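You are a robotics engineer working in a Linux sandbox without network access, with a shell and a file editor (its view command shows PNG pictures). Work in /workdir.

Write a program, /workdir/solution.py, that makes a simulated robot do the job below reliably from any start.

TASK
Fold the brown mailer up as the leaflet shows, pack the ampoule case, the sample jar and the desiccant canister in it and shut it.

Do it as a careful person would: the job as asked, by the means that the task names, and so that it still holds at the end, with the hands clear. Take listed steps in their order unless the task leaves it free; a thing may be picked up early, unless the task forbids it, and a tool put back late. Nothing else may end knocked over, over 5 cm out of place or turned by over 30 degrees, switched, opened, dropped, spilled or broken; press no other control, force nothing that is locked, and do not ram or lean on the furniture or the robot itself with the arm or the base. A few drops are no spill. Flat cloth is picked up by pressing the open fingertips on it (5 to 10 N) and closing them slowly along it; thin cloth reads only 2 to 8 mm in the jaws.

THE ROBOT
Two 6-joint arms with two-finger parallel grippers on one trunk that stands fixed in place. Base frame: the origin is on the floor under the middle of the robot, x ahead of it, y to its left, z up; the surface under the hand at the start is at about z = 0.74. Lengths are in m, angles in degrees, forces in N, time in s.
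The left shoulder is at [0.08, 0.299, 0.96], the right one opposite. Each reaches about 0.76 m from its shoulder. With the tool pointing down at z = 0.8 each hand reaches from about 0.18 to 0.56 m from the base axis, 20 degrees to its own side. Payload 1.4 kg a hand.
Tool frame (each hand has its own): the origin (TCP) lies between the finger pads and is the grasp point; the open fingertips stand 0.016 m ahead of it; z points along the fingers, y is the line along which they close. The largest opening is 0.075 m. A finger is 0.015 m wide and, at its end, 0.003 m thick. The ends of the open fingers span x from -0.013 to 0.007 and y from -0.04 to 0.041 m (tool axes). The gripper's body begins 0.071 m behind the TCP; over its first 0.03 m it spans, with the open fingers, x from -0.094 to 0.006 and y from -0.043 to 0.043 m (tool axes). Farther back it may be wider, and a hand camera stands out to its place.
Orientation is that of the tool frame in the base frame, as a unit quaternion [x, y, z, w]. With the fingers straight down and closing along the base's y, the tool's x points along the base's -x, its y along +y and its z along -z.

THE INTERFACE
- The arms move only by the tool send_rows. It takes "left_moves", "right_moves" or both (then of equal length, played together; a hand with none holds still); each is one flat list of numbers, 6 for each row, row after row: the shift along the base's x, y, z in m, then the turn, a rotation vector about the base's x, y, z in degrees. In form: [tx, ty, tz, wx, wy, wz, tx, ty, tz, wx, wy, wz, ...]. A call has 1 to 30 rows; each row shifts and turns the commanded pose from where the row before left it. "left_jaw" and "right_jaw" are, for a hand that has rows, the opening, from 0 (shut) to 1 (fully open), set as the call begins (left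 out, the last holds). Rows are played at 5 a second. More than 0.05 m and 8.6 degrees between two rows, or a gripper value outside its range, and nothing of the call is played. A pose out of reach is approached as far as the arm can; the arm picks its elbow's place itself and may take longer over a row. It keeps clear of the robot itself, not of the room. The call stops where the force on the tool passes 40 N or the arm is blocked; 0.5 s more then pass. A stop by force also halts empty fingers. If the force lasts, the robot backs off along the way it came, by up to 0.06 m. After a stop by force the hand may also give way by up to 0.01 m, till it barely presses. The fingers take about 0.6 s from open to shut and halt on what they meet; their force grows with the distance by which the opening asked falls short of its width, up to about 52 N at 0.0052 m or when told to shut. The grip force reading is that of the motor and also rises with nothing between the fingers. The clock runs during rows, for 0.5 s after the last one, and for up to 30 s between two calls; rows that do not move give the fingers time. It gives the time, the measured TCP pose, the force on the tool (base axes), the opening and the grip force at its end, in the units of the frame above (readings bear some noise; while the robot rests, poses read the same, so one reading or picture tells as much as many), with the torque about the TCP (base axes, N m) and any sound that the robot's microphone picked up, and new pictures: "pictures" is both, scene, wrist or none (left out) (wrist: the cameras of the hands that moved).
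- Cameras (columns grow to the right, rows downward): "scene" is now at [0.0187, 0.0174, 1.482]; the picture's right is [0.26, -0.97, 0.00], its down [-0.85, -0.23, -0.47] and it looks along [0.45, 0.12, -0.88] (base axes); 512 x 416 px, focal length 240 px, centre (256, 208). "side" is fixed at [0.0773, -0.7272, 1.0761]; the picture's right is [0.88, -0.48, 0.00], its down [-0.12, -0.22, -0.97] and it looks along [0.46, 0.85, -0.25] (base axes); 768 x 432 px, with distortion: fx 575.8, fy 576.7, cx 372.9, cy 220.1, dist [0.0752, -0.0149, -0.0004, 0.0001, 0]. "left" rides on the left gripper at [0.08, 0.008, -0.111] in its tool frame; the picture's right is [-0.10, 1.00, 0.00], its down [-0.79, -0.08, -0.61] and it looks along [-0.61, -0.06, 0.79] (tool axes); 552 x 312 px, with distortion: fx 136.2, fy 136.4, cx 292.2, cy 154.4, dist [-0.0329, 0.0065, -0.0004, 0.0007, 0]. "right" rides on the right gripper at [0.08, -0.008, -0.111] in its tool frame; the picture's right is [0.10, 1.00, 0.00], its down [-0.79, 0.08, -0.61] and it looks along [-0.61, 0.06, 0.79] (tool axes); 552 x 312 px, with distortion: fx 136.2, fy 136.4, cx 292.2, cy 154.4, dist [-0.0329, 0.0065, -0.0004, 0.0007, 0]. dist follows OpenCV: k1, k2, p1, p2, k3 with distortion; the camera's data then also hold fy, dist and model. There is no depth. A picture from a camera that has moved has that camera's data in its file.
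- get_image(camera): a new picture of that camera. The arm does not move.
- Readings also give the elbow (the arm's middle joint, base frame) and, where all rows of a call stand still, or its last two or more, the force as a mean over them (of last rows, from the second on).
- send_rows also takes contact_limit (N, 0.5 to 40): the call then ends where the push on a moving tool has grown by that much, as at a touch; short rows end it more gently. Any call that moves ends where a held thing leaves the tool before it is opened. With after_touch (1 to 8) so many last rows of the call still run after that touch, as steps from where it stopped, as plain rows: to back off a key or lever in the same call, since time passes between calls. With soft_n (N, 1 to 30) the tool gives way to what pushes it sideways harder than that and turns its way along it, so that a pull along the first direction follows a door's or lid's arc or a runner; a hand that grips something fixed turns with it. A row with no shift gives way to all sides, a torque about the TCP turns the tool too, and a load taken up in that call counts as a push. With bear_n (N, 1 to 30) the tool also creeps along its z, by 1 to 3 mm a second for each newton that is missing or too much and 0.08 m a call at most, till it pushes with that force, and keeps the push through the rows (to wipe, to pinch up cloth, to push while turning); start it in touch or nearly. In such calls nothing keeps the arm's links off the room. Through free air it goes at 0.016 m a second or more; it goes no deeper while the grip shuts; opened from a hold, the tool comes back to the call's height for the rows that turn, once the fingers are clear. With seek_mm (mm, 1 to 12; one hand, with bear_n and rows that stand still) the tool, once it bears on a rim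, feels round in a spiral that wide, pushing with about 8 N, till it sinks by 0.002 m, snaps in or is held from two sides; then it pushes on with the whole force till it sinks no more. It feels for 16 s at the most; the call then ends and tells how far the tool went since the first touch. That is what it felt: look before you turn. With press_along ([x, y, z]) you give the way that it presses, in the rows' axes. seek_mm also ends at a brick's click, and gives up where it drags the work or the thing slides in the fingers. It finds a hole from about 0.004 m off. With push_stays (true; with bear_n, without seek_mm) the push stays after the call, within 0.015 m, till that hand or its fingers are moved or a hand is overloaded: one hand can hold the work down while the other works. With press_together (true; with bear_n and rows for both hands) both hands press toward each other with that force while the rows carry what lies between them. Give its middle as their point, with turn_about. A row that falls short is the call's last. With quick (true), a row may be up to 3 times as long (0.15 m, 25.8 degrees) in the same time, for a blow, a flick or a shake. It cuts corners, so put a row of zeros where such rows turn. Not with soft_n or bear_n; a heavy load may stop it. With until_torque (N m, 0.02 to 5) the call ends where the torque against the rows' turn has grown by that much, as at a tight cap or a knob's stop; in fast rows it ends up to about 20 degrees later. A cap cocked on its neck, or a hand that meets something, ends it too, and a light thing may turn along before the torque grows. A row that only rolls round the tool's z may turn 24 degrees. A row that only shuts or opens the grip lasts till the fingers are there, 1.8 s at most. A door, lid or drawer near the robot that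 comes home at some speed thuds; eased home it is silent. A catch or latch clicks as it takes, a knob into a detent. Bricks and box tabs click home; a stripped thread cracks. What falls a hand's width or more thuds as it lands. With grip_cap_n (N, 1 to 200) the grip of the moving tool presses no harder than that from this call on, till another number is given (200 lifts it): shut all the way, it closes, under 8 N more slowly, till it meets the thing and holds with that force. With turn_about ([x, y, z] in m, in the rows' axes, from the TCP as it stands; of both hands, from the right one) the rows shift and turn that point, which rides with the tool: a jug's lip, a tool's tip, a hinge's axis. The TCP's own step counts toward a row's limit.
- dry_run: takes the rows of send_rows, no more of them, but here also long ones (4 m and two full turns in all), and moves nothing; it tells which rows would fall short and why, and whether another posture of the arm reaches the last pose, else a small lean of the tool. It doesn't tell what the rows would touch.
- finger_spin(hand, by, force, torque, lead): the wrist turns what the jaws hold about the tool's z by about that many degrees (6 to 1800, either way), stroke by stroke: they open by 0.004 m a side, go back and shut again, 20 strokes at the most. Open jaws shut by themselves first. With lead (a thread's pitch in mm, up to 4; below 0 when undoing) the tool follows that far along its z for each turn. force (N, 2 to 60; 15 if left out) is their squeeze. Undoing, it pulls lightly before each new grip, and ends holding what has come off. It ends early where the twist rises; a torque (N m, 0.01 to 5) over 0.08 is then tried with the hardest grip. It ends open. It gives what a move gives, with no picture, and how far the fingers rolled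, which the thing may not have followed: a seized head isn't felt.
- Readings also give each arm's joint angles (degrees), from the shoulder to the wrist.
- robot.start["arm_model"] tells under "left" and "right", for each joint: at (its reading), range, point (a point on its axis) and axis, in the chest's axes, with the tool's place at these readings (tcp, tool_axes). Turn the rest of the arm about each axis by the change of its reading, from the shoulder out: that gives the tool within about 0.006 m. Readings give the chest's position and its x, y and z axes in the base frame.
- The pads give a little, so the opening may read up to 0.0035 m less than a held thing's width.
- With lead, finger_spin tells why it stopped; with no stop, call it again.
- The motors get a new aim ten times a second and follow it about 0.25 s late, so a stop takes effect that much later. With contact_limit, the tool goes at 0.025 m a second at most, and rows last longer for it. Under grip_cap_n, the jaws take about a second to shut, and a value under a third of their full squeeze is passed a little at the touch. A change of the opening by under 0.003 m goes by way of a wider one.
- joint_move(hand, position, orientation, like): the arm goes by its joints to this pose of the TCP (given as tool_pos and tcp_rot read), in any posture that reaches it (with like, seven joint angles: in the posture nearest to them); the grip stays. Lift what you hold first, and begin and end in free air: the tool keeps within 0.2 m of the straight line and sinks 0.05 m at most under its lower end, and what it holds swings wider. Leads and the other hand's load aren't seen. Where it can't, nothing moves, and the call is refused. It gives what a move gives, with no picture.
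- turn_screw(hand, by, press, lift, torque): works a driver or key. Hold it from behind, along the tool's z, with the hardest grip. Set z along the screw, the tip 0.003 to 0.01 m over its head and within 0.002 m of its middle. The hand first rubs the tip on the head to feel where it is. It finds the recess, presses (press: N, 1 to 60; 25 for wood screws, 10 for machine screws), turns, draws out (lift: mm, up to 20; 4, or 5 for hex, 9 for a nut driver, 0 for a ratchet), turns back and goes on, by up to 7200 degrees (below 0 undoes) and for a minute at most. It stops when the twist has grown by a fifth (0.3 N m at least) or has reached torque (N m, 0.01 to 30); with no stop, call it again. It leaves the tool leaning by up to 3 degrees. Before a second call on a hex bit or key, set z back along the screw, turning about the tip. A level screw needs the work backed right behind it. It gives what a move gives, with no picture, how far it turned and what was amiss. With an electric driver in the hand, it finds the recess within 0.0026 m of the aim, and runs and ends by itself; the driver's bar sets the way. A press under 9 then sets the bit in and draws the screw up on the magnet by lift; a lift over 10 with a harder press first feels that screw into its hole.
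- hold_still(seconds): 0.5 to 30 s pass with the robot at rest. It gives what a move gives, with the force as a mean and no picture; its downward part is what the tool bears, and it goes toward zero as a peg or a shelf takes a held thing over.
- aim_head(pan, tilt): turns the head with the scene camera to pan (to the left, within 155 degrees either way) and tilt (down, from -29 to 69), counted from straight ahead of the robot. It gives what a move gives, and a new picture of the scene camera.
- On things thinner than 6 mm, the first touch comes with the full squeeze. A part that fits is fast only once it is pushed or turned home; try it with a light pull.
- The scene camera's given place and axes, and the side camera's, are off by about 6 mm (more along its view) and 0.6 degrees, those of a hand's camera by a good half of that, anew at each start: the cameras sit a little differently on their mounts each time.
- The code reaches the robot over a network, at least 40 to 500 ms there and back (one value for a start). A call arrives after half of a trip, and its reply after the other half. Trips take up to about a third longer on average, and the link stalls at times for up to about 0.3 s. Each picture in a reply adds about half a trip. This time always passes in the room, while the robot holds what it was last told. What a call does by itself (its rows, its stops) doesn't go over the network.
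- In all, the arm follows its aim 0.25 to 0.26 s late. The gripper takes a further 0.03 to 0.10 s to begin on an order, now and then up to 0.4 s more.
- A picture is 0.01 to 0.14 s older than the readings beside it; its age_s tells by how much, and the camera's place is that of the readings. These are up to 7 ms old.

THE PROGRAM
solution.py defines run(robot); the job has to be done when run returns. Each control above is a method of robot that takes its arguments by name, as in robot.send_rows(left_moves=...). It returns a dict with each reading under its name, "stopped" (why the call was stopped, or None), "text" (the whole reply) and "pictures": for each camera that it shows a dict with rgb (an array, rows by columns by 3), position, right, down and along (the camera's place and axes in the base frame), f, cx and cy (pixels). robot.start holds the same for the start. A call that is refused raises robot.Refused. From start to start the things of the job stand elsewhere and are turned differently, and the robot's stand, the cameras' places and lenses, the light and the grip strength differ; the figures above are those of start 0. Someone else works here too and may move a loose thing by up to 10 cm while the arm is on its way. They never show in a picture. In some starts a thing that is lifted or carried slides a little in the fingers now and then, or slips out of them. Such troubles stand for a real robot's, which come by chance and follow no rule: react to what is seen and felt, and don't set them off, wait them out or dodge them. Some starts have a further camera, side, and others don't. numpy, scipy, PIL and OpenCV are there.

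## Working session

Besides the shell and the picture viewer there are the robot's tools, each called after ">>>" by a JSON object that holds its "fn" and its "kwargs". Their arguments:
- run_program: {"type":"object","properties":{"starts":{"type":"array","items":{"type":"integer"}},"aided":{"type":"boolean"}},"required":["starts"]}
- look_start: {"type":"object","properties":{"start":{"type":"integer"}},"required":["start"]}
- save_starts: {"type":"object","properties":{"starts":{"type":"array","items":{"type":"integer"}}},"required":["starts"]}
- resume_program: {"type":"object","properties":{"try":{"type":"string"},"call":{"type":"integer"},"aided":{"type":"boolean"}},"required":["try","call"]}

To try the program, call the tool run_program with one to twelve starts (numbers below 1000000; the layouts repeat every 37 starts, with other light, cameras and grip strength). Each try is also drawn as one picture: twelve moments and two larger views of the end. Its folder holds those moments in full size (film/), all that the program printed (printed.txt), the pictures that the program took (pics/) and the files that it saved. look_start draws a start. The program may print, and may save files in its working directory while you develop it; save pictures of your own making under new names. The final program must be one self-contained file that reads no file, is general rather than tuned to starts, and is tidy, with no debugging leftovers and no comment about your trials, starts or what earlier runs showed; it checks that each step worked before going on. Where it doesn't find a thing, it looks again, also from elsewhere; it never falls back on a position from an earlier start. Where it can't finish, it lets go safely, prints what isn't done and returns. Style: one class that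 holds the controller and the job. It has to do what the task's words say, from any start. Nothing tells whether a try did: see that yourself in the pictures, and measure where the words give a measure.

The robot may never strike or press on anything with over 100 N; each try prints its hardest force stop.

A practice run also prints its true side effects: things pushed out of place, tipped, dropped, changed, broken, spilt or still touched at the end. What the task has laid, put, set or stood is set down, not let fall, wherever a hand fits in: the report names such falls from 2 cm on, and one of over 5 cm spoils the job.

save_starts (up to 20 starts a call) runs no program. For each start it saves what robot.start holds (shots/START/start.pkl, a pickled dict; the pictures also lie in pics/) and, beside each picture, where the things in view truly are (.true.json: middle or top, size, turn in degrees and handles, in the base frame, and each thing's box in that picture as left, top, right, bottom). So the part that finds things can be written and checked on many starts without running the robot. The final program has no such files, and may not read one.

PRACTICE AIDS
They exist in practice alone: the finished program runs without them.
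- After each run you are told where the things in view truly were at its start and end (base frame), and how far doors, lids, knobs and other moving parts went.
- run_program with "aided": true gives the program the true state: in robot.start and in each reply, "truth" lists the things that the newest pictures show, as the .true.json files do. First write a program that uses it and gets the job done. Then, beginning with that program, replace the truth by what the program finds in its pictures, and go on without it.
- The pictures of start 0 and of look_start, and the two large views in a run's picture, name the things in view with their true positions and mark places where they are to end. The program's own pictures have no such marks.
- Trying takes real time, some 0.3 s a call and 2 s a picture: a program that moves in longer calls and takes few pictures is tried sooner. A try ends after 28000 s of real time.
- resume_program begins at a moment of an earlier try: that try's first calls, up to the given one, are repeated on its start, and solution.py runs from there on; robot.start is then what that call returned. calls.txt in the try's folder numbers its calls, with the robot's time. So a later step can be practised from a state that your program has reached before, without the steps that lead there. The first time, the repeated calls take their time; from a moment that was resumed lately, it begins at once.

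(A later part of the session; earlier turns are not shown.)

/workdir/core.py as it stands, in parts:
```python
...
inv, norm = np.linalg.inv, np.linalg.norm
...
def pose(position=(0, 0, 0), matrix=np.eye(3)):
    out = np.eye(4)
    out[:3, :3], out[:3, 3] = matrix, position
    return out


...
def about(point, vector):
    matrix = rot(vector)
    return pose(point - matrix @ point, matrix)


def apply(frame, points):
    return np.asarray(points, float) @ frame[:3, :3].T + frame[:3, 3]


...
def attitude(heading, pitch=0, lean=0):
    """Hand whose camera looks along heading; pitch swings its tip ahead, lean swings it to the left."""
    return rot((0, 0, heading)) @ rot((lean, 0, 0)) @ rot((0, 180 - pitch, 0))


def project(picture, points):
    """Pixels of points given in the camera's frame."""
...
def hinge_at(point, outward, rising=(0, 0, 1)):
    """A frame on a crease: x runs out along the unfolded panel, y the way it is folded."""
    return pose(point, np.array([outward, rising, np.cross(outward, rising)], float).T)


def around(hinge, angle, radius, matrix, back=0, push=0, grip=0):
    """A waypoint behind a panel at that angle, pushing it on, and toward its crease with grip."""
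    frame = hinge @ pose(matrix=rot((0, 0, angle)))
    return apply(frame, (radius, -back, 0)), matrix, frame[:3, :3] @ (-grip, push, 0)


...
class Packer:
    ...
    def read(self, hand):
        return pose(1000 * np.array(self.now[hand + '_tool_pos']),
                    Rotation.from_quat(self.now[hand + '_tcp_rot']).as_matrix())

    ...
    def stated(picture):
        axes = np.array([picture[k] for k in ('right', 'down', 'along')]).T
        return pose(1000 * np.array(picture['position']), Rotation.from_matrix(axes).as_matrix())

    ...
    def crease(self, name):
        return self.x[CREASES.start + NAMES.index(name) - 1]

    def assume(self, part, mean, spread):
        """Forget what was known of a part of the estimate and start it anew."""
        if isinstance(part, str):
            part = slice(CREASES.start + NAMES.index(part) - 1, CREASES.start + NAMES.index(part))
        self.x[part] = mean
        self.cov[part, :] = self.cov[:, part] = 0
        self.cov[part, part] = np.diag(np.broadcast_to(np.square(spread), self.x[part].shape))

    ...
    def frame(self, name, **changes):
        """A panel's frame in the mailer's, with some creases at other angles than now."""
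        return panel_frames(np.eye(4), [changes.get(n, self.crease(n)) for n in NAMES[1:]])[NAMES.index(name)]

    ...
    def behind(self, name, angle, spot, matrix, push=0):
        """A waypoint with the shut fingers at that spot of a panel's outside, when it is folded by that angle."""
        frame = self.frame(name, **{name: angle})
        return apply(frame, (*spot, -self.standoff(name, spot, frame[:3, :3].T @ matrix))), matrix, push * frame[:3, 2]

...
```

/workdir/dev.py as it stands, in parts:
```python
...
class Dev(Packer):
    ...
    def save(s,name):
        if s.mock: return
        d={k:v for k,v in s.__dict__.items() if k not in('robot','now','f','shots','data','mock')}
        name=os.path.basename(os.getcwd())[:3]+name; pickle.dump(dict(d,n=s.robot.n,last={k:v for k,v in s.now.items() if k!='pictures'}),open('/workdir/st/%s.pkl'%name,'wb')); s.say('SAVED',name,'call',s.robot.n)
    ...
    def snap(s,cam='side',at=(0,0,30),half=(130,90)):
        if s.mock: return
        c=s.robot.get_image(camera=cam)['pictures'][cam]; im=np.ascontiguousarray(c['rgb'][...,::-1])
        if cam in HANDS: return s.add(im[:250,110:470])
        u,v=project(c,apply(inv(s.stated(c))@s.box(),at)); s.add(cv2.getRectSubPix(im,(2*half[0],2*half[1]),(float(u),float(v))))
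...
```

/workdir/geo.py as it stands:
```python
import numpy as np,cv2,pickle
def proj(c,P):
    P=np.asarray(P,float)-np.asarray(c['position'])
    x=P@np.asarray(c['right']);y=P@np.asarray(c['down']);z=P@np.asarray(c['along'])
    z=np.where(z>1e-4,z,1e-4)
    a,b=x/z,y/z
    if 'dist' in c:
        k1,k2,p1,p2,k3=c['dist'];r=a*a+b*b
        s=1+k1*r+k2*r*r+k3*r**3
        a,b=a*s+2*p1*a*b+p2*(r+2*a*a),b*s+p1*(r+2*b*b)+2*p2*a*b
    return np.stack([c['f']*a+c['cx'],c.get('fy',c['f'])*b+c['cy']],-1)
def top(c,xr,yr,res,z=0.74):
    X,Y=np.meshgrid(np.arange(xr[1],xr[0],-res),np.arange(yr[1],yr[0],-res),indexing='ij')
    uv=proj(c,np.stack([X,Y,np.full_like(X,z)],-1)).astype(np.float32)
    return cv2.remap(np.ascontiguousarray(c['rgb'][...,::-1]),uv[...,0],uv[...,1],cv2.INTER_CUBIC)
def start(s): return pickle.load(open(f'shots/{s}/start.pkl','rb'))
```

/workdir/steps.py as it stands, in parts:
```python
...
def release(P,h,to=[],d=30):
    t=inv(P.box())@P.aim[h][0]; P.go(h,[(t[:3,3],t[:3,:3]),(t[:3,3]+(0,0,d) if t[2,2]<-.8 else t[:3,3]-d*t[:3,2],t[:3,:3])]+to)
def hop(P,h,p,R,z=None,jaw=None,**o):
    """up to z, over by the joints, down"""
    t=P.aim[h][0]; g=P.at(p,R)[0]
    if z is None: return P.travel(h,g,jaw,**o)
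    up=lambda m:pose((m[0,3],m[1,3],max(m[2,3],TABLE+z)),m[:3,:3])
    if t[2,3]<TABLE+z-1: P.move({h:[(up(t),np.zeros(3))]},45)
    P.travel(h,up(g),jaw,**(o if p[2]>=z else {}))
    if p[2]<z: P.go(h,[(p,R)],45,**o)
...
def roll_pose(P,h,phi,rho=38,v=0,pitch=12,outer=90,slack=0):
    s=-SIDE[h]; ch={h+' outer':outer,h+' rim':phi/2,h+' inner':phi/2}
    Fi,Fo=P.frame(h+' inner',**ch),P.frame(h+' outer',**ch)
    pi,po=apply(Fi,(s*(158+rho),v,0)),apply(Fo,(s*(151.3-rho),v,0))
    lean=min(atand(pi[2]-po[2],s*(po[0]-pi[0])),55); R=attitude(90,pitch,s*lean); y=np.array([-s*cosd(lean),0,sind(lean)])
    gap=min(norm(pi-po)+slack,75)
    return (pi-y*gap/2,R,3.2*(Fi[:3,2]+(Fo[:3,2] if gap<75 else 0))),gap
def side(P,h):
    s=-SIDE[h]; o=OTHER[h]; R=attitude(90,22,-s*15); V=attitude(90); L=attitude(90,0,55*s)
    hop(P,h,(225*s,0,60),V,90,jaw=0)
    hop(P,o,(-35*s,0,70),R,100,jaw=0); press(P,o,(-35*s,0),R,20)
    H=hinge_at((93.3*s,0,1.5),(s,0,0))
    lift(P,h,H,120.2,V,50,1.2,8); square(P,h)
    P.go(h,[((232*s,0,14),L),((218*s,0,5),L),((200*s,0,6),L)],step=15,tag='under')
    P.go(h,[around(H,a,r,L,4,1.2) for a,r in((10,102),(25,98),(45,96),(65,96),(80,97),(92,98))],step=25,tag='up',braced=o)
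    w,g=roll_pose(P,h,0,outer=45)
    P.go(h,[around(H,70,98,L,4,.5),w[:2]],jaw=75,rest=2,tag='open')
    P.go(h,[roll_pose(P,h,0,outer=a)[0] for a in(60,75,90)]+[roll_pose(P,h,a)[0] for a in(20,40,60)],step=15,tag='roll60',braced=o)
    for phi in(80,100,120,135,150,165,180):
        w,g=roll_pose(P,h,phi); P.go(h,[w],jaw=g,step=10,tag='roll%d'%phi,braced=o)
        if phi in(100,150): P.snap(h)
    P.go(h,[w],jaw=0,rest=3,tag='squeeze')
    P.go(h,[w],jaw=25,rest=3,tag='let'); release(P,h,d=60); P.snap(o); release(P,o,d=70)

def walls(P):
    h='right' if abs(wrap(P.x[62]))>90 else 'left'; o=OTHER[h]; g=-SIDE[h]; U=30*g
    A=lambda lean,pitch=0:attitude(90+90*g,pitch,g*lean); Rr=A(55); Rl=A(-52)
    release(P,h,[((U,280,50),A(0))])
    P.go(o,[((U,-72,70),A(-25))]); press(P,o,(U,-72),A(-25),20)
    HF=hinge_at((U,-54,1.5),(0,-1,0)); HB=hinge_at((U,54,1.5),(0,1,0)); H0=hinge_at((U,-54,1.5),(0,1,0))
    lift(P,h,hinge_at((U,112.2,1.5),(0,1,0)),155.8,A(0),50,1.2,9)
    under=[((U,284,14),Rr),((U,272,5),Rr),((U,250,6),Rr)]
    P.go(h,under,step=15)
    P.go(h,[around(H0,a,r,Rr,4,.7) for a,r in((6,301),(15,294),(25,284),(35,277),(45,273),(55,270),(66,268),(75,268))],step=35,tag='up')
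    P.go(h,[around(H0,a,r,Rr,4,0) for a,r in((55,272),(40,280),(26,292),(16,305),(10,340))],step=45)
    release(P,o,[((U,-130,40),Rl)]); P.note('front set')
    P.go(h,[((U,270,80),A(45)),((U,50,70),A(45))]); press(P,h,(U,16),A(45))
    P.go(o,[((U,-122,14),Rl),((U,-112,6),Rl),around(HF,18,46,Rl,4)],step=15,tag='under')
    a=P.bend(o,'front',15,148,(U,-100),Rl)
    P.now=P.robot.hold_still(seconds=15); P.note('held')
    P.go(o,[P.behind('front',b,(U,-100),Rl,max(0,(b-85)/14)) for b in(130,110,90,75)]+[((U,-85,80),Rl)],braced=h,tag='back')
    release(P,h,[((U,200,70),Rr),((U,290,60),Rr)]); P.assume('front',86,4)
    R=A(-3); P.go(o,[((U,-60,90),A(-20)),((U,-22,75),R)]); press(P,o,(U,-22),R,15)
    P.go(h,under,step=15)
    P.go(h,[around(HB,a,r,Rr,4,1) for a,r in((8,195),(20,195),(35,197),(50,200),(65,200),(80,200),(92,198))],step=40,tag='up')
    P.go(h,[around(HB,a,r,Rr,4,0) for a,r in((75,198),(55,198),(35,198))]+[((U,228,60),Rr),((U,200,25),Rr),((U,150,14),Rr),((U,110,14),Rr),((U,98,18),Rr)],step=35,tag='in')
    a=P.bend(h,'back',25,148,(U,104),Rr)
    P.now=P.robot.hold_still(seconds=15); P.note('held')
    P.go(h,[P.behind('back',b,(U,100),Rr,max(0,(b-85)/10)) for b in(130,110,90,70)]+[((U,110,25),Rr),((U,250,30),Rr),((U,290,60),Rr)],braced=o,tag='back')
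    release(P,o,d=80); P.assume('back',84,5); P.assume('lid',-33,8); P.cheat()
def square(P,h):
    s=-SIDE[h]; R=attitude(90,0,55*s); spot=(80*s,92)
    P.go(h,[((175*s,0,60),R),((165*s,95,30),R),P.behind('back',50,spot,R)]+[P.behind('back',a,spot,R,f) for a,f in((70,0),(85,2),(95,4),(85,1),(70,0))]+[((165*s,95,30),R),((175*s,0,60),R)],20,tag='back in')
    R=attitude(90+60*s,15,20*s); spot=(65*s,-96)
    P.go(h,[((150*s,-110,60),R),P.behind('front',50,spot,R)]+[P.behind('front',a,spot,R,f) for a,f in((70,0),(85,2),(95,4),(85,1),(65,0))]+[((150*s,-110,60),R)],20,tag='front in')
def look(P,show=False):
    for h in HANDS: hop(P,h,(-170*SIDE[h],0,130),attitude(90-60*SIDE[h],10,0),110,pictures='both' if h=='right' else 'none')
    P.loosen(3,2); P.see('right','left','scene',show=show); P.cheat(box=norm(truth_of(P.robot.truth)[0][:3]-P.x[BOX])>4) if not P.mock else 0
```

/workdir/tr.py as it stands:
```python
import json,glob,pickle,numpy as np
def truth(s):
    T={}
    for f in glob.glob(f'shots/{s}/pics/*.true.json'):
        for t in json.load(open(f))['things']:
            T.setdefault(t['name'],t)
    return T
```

```bash
cd /workdir
python - <<'E'
s=open('steps.py').read()
i=s.index("def side("); j=s.index("def walls(")
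s=s[:i]+'''def grip_pose(P,o,angle=None):
    s=-SIDE[o]; th=P.crease('front') if angle is None else angle
    return pose(apply(P.frame('front',front=th),(50*s,-88,1.5)),attitude(90+90*s,22,-(90-th)*s))
def clamp(P,o,f=12):
    g=grip_pose(P,o); a=g@pose((0,0,-45)); hop(P,o,a[:3,3],a[:3,:3],100,jaw=34)
    P.go(o,[(g[:3,3],g[:3,:3])],15); P.go(o,[(g[:3,3],g[:3,:3])],jaw=0,rest=1)
    g=grip_pose(P,o,91); P.go(o,[(g[:3,3],g[:3,:3]),(g[:3,3],g[:3,:3],(0,0,-f))],10,tag='clamp'); P.assume('front',90,2)
def unclamp(P,o):
    g=grip_pose(P,o); P.go(o,[(g[:3,3],g[:3,:3])]); P.go(o,[(g[:3,3],g[:3,:3])],jaw=30,rest=1); P.go(o,[(g[:3,3]+(0,0,50),g[:3,:3])])
def side(P,h,f=12):
    s=-SIDE[h]; o=OTHER[h]; L=attitude(90,0,58*s)
    hop(P,h,(235*s,-20,50),L,90,jaw=0)
    clamp(P,o); g=grip_pose(P,o,91); up=pose((0,0,30))@about(np.array([0,-54,0]),(18,0,0))@g
    P.go(o,[(g[:3,3],g[:3,:3]),(up[:3,3],up[:3,:3])],15,tag='raise'); P.snap(half=(160,110))
    H=hinge_at((93.3*s,0,1.5),(s,0,0))
    P.go(h,[((228*s,-20,11),L),((202*s,-20,10),L)],step=15,tag='under')
    P.go(o,[(g[:3,3],g[:3,:3]),(g[:3,3],g[:3,:3],(0,0,-f))],15,tag='set')
    P.go(h,[around(H,a,r,L,4,1.2) for a,r in((12,107),(25,103),(45,97),(65,93))],step=25,tag='up',braced=o)
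    P.go(h,[around(H,a,r,L,4,1.4) for a,r in((80,92),(95,92))],step=25,tag='up',braced=o); P.snap(h)
    P.go(h,[around(H,70,92,L,4,.5),around(H,40,96,L,4),around(H,30,140,L)],tag='off')
    square(P,h); P.save('s1')
    roll(P,h)
def roll(P,h):
    o=OTHER[h]; w,g=roll_pose(P,h,0,outer=35)
    P.go(h,[(w[0]+(-20*SIDE[h],0,10),w[1])],jaw=75,rest=1)
    P.go(h,[w[:2]]+[roll_pose(P,h,0,outer=a)[0] for a in(60,75,90)],step=15,tag='roll0',braced=o)
    P.go(h,[roll_pose(P,h,a)[0] for a in(20,40,60)],step=15,tag='roll60',braced=o); P.snap(h)
    for phi in(80,100,120,135,150,165,180):
        w,g=roll_pose(P,h,phi); P.go(h,[w],jaw=g,step=10,tag='roll%d'%phi,braced=o)
        if phi in(100,150): P.snap(h)
    P.go(h,[w],jaw=0,rest=3,tag='squeeze'); P.snap(h)
    P.go(h,[w],jaw=25,rest=3,tag='let'); release(P,h,d=60); unclamp(P,o)
'''+s[j:]
i=s.index("    R=attitude(90+60*s,15,20*s); spot=(65*s,-96)"); j=s.index("def look(")
s=s[:i]+s[j:]
s=s.replace("P.go(h,[((175*s,0,60),R),((165*s,95,30),R),P.behind('back',50,spot,R)]","P.go(h,[((225*s,60,60),R),((190*s,95,30),R),P.behind('back',50,spot,R)]").replace("+[((165*s,95,30),R),((175*s,0,60),R)],20,tag='back in')","+[((100*s,85,30),R),((190*s,95,30),R),((235*s,60,60),R)],25,tag='back in')")
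open('steps.py','w').write(s)
E
cat > exp.py <<'E'
from steps import *
STATE='/workdir/st/031b1.pkl'
def main(P):
    P.card=True
    side(P,'right'); P.snap('scene',half=(80,55)); P.save('b2')
E
python mock.py 36 | head -30
```

```text
[('l', array([-50., -68.,  32.]))] l:front=-2
clamp l:front=-1
raise l:front=-3
set l:front=-3
back in r:Rwin=-8 r:back=-2 r:Rbe=-3
roll0 r:Rinn=3
roll120 r:Rfe=4
roll135 r:Rfe=4
roll150 r:Rfe=3
roll165 r:Rfe=3
roll180 r:Rfe=2
squeeze r:Rfe=-3
[('r', array([90., -0., 82.]))] arms=43
[('l', array([-50., -54.,  36.]))] l:front=-3
[('l', array([-50., -54.,  86.]))] arms=43
time 51
```

>>> {"fn": "resume_program", "kwargs": {"try": "031_start36", "call": 134, "aided": true}}

```text
start 36: the program ran to its end; ended at 320 s after 42 calls; force stops 1, the hardest at 40 N; side effects: none; picture: runs/033_start36/film.png
truly, at the start (base frame, m): brown mailer middle [0.416, 0.098, 0.741], turned -179.0 degrees; ampoule case middle [0.468, -0.249, 0.749], turned -117.0 degrees; brown mailer inside top [0.416, 0.094, 0.743], turned -179.0 degrees; sample jar middle [0.409, 0.336, 0.752], turned 157.0 degrees; desiccant canister middle [0.53, 0.244, 0.748], turned 15.0 degrees; brown mailer right lid wing middle [0.314, -0.068, 0.741], turned to 0.0 degrees (shut 90.0, open 0.0); brown mailer lid middle [0.417, -0.067, 0.741], turned to -0.0 degrees (shut 90.0, open 0.0); brown mailer tuck flap middle [0.418, -0.144, 0.741], turned to -0.0 degrees (shut 90.0, open 0.0); brown mailer right back ear middle [0.303, 0.015, 0.741], turned to 0.0 degrees (shut 90.0, open 0.0); brown mailer back wall middle [0.416, 0.015, 0.741], turned to -0.0 degrees (shut 90.0, open 0.0); brown mailer right front ear middle [0.301, 0.178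, 0.741], turned to -0.0 degrees (shut 90.0, open 0.0); brown mailer right outer wall middle [0.293, 0.097, 0.741], turned to -0.0 degrees (shut 90.0, open 0.0); brown mailer right wall top middle [0.261, 0.096, 0.741], turned to -0.0 degrees (shut 90.0, open 0.0); brown mailer right inner wall middle [0.229, 0.096, 0.741], turned to -0.0 degrees (shut 90.0, open 0.0); brown mailer left lid wing middle [0.52, -0.066, 0.741], turned to 0.0 degrees (shut 90.0, open 0.0); brown mailer front wall middle [0.415, 0.18, 0.741], turned to 0.0 degrees (shut 90.0, open 0.0)
truly, at the end (base frame, m): brown mailer middle [0.398, 0.038, 0.742], turned -88.0 degrees; ampoule case middle [0.468, -0.244, 0.749], turned -116.0 degrees; brown mailer inside top [0.402, 0.038, 0.743], turned -88.0 degrees; sample jar middle [0.409, 0.336, 0.752], turned 157.0 degrees; desiccant canister middle [0.509, 0.263, 0.748], turned -14.0 degrees; brown mailer right front ear middle [0.365, -0.053, 0.773], turned to 91.3 degrees (shut 90.0, open 0.0); brown mailer front wall middle [0.339, 0.036, 0.77], turned to 78.4 degrees (shut 90.0, open 0.0); brown mailer left front ear middle [0.359, 0.125, 0.773], turned to 92.8 degrees (shut 90.0, open 0.0); brown mailer right back ear middle [0.446, -0.048, 0.777], turned to 94.7 degrees (shut 90.0, open 0.0); brown mailer right outer wall middle [0.402, -0.084, 0.742], turned to 0.4 degrees (shut 90.0, open 0.0); brown mailer right wall top middle [0.404, -0.117, 0.742], turned to -0.3 degrees (shut 90.0, open 0.0); brown mailer left back ear middle [0.44, 0.125, 0.776], turned to 101.2 degrees (shut 90.0, open 0.0); brown mailer right inner wall middle [0.405, -0.149, 0.742], turned to -0.4 degrees (shut 90.0, open 0.0); brown mailer right lid wing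 middle [0.524, -0.061, 0.825], turned to -0.0 degrees (shut 90.0, open 0.0); brown mailer left outer wall middle [0.394, 0.16, 0.742], turned to 0.4 degrees (shut 90.0, open 0.0); brown mailer back wall middle [0.465, 0.04, 0.768], turned to 64.5 degrees (shut 90.0, open 0.0)
truly, parts that move: brown mailer right lid wing turns from 90 (shut) to 0 (open) degrees: 0 at the start, 0 to 0 on the way, -0 at the end; brown mailer lid turns from 90 (shut) to 0 (open) degrees: -0 at the start, -0 to -0 on the way, -0 at the end; brown mailer tuck flap turns from 90 (shut) to 0 (open) degrees: -0 at the start, -0 to -0 on the way, -0 at the end; brown mailer right back ear turns from 90 (shut) to 0 (open) degrees: 0 at the start, 0 to 94.8 on the way, 94.7 at the end; brown mailer back wall turns from 90 (shut) to 0 (open) degrees: -0 at the start, -0 to 64.5 on the way, 64.5 at the end; brown mailer right front ear turns from 90 (shut) to 0 (open) degrees: -0 at the start, -0 to 91.4 on the way, 91.3 at the end; brown mailer right outer wall turns from 90 (shut) to 0 (open) degrees: -0 at the start, -0 to 2.7 on the way, 0.4 at the end; brown mailer right wall top turns from 90 (shut) to 0 (open) degrees: -0 at the start, -0.4 to 10.4 on the way, -0.3 at the end
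```

```bash
cd /workdir; cat v/last.txt
```

```text
141 clamp L -46,-48,32 e 4,6,-3 F -3,-3,-6 g2.4 back=59 front=89 Lbe=101 Rfe=91 M=404,19,-90/0 
142 raise L -49,-64,55 e 1,0,-9 F -5,-6,12 g2.4 back=60 front=59 M=397,23,-90/14 
144 under R 236,-27,66 e 34,-7,56 F 0,0,0 M=398,23,-90/14 stopped in row 5 (right hand): the arm was blocked (forearm on something outside); the commanded pose is now the measured one
145 set L -50,-52,33 e 0,1,-3 F -1,-1,-9 g2.4 back=61 front=91 Rout=1 M=400,22,-91/0 
147 up R 228,-23,74 e 91,-23,-10 F 0,0,0 front=90 M=401,22,-90/0 stopped in row 4 (right hand): the arm was blocked (forearm on something outside); the commanded pose is now the measured one
149 up R 210,-24,71 e 121,-24,-23 F 0,0,0 M=402,22,-90/0 stopped in row 3 (right hand): the arm was blocked; the commanded pose is now the measured one
152 off R 206,-23,71 e -8,-23,-1 F 0,0,0 M=403,22,-90/0 stopped in row 2 (right hand): the arm was blocked; the commanded pose is now the measured one
154 back in R 208,-37,97 e -27,-97,37 F 3,-4,4 back=62 M=403,21,-91/0 stopped in row 4 (right hand): the arm was blocked (forearm on something outside); the commanded pose is now the measured one
SAVED 033s1 call 154
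156 roll0 R 154,30,38 e 38,30,-35 F -5,-14,13 g74.9 front=92 Rinn=5 Rout=0 Rrim=5 M=401,47,-84/0 
158 roll60 R 143,36,30 e 64,36,-25 F 0,0,0 g74.9 Rinn=1 Rrim=0 M=401,57,-84/0 stopped in row 3 (right hand): the force on the tool passed its limit at 40 N (the readings are from after the stop); the commanded pose is now the measured one
160 roll80 R 127,43,25 e 54,43,-22 F -16,-7,3 g68.0 back=63 front=93 Rinn=0 M=397,71,-81/0 
161 roll100 R 127,44,18 e 54,44,-22 F -12,-11,9 g59.0 M=397,72,-81/0 
163 roll120 R 130,32,12 e 56,32,-21 F -12,-8,7 g47.7 Rout=1 M=394,73,-84/0 
164 roll135 R 133,30,14 e 56,30,-15 F -13,-7,4 g39.8 Rinn=1 Rout=3 Rrim=1 M=394,74,-84/0 
165 roll150 R 136,29,17 e 55,29,-8 F -13,-6,0 g29.8 Rinn=7 Rout=0 Rrim=7 
167 roll165 R 139,27,23 e 54,27,0 F -12,-5,-3 g20.7 Rinn=11 Rrim=10 M=393,74,-85/0 
168 roll180 R 93,-3,20 e 3,-3,-1 F -1,0,0 g9.2 Rinn=0 Rout=1 Rrim=0 M=393,73,-85/0 
169 squeeze R 87,-5,21 e -3,-5,0 F 1,1,0 g0.4 M=393,72,-85/0 
171 let R 87,-5,21 e -3,-5,-1 F 1,1,0 g24.8  
SAVED 033b2 call 176
```

View /workdir/v/last.png

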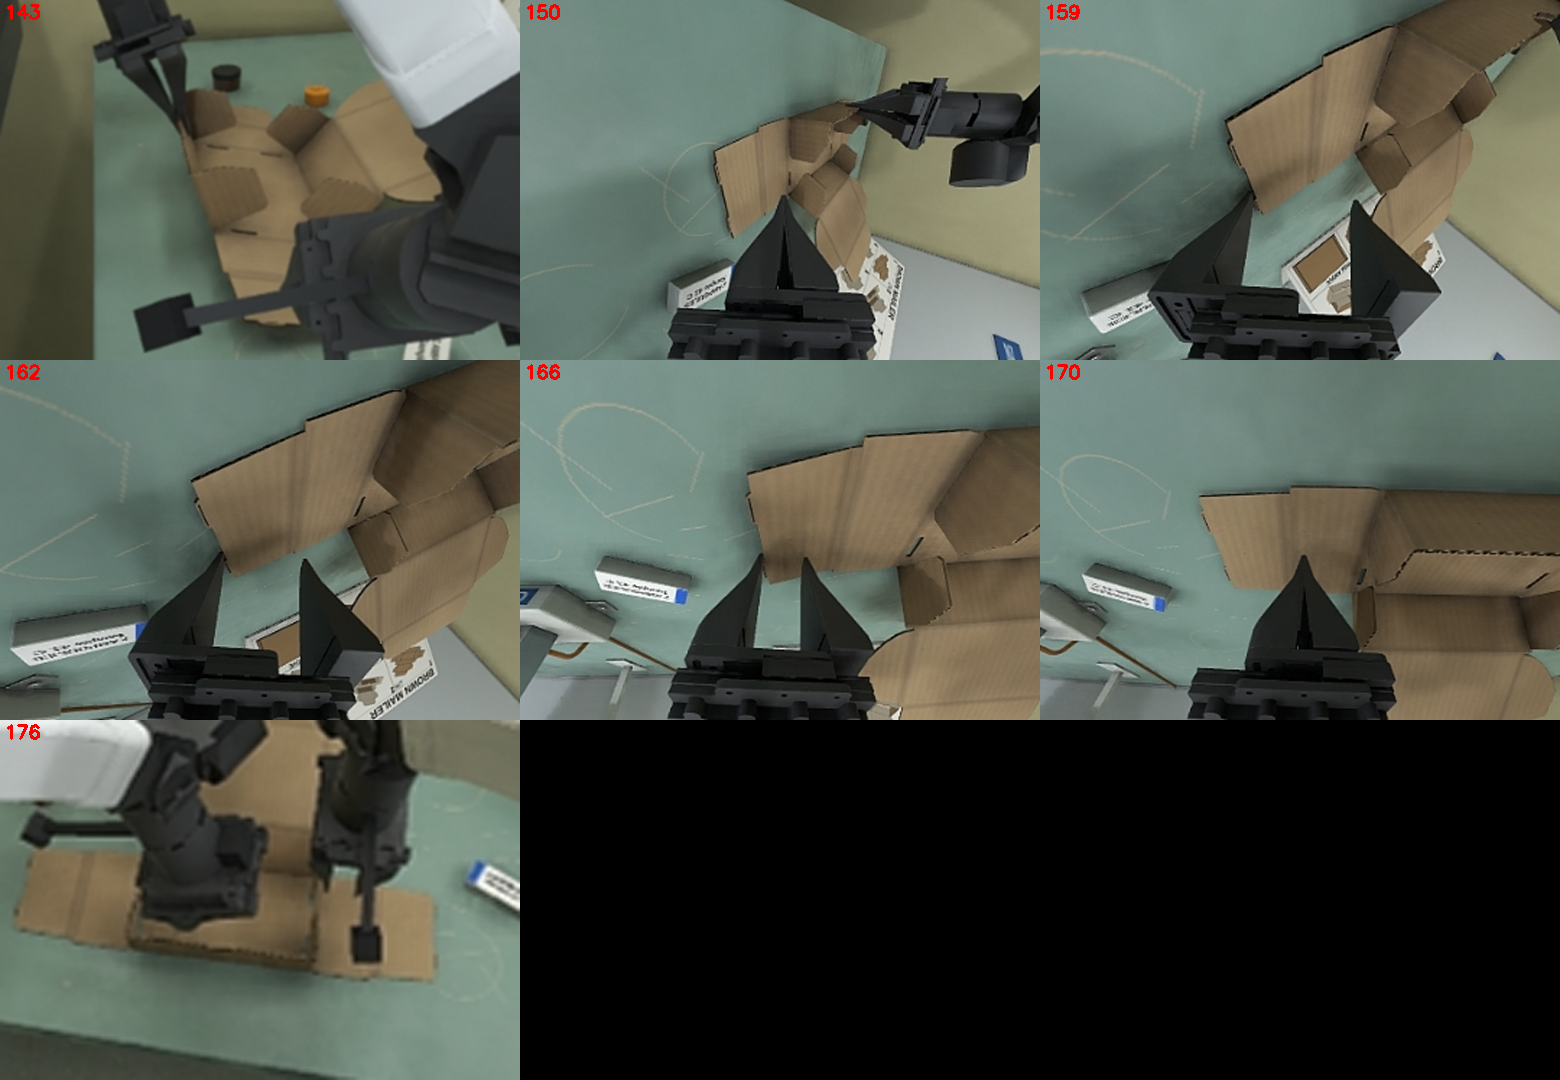

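```bash
cd /workdir
cat tr.py geo.py; python - <<'E'
import json,glob,collections
names=collections.Counter()
for s in range(37):
    seen=set()
    for f in glob.glob(f'shots/{s}/pics/*.true.json'):
        d=json.load(open(f))
        for t in (d if isinstance(d,list) else d.get('things',[])): seen.add(t['name'])
    names.update(seen)
print([(k,v) for k,v in names.items() if 'mailer' not in k])
E
```

```text
import json,glob,pickle,numpy as np
def truth(s):
    T={}
    for f in glob.glob(f'shots/{s}/pics/*.true.json'):
        for t in json.load(open(f))['things']:
            T.setdefault(t['name'],t)
    return T
import numpy as np,cv2,pickle
def proj(c,P):
    P=np.asarray(P,float)-np.asarray(c['position'])
    x=P@np.asarray(c['right']);y=P@np.asarray(c['down']);z=P@np.asarray(c['along'])
    z=np.where(z>1e-4,z,1e-4)
    a,b=x/z,y/z
    if 'dist' in c:
        k1,k2,p1,p2,k3=c['dist'];r=a*a+b*b
        s=1+k1*r+k2*r*r+k3*r**3
        a,b=a*s+2*p1*a*b+p2*(r+2*a*a),b*s+p1*(r+2*b*b)+2*p2*a*b
    return np.stack([c['f']*a+c['cx'],c.get('fy',c['f'])*b+c['cy']],-1)
def top(c,xr,yr,res,z=0.74):
    X,Y=np.meshgrid(np.arange(xr[1],xr[0],-res),np.arange(yr[1],yr[0],-res),indexing='ij')
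    uv=proj(c,np.stack([X,Y,np.full_like(X,z)],-1)).astype(np.float32)
    return cv2.remap(np.ascontiguousarray(c['rgb'][...,::-1]),uv[...,0],uv[...,1],cv2.INTER_CUBIC)
def start(s): return pickle.load(open(f'shots/{s}/start.pkl','rb'))
[('ampoule case', 37), ('sample jar', 37), ('desiccant canister', 37)]
```

```bash
cd /workdir; python - <<'E'
import cv2,numpy as np,pickle
from core import *
ims=[]
for s in (36,8,21,5,12,23,6,0,17,28,30,33):
    st=pickle.load(open(f'shots/{s}/start.pkl','rb')); p=st['pictures']['scene']
    X,Y=np.meshgrid(np.arange(900,0,-3.0),np.arange(750,-750,-3.0),indexing='ij')
    px=project(p,apply(inv(Packer.stated(p)),np.stack([X,Y,0*X+740],-1))).astype(np.float32)
    im=cv2.remap(p['rgb'][...,::-1].copy(),px[...,0],px[...,1],cv2.INTER_LINEAR)
    for y in(-400,0,400): cv2.line(im,((750-y)//3,0),((750-y)//3,300),(255,0,255),1)
    for x in(200,400,600): cv2.line(im,(0,(900-x)//3),(500,(900-x)//3),(255,0,255),1)
    cv2.putText(im,str(s),(4,18),0,.6,(0,0,255),2); ims.append(im)
cv2.imwrite('v/a.png',np.vstack([np.hstack(ims[i:i+3]) for i in range(0,12,3)]))
E
```

```text
(no output)
```

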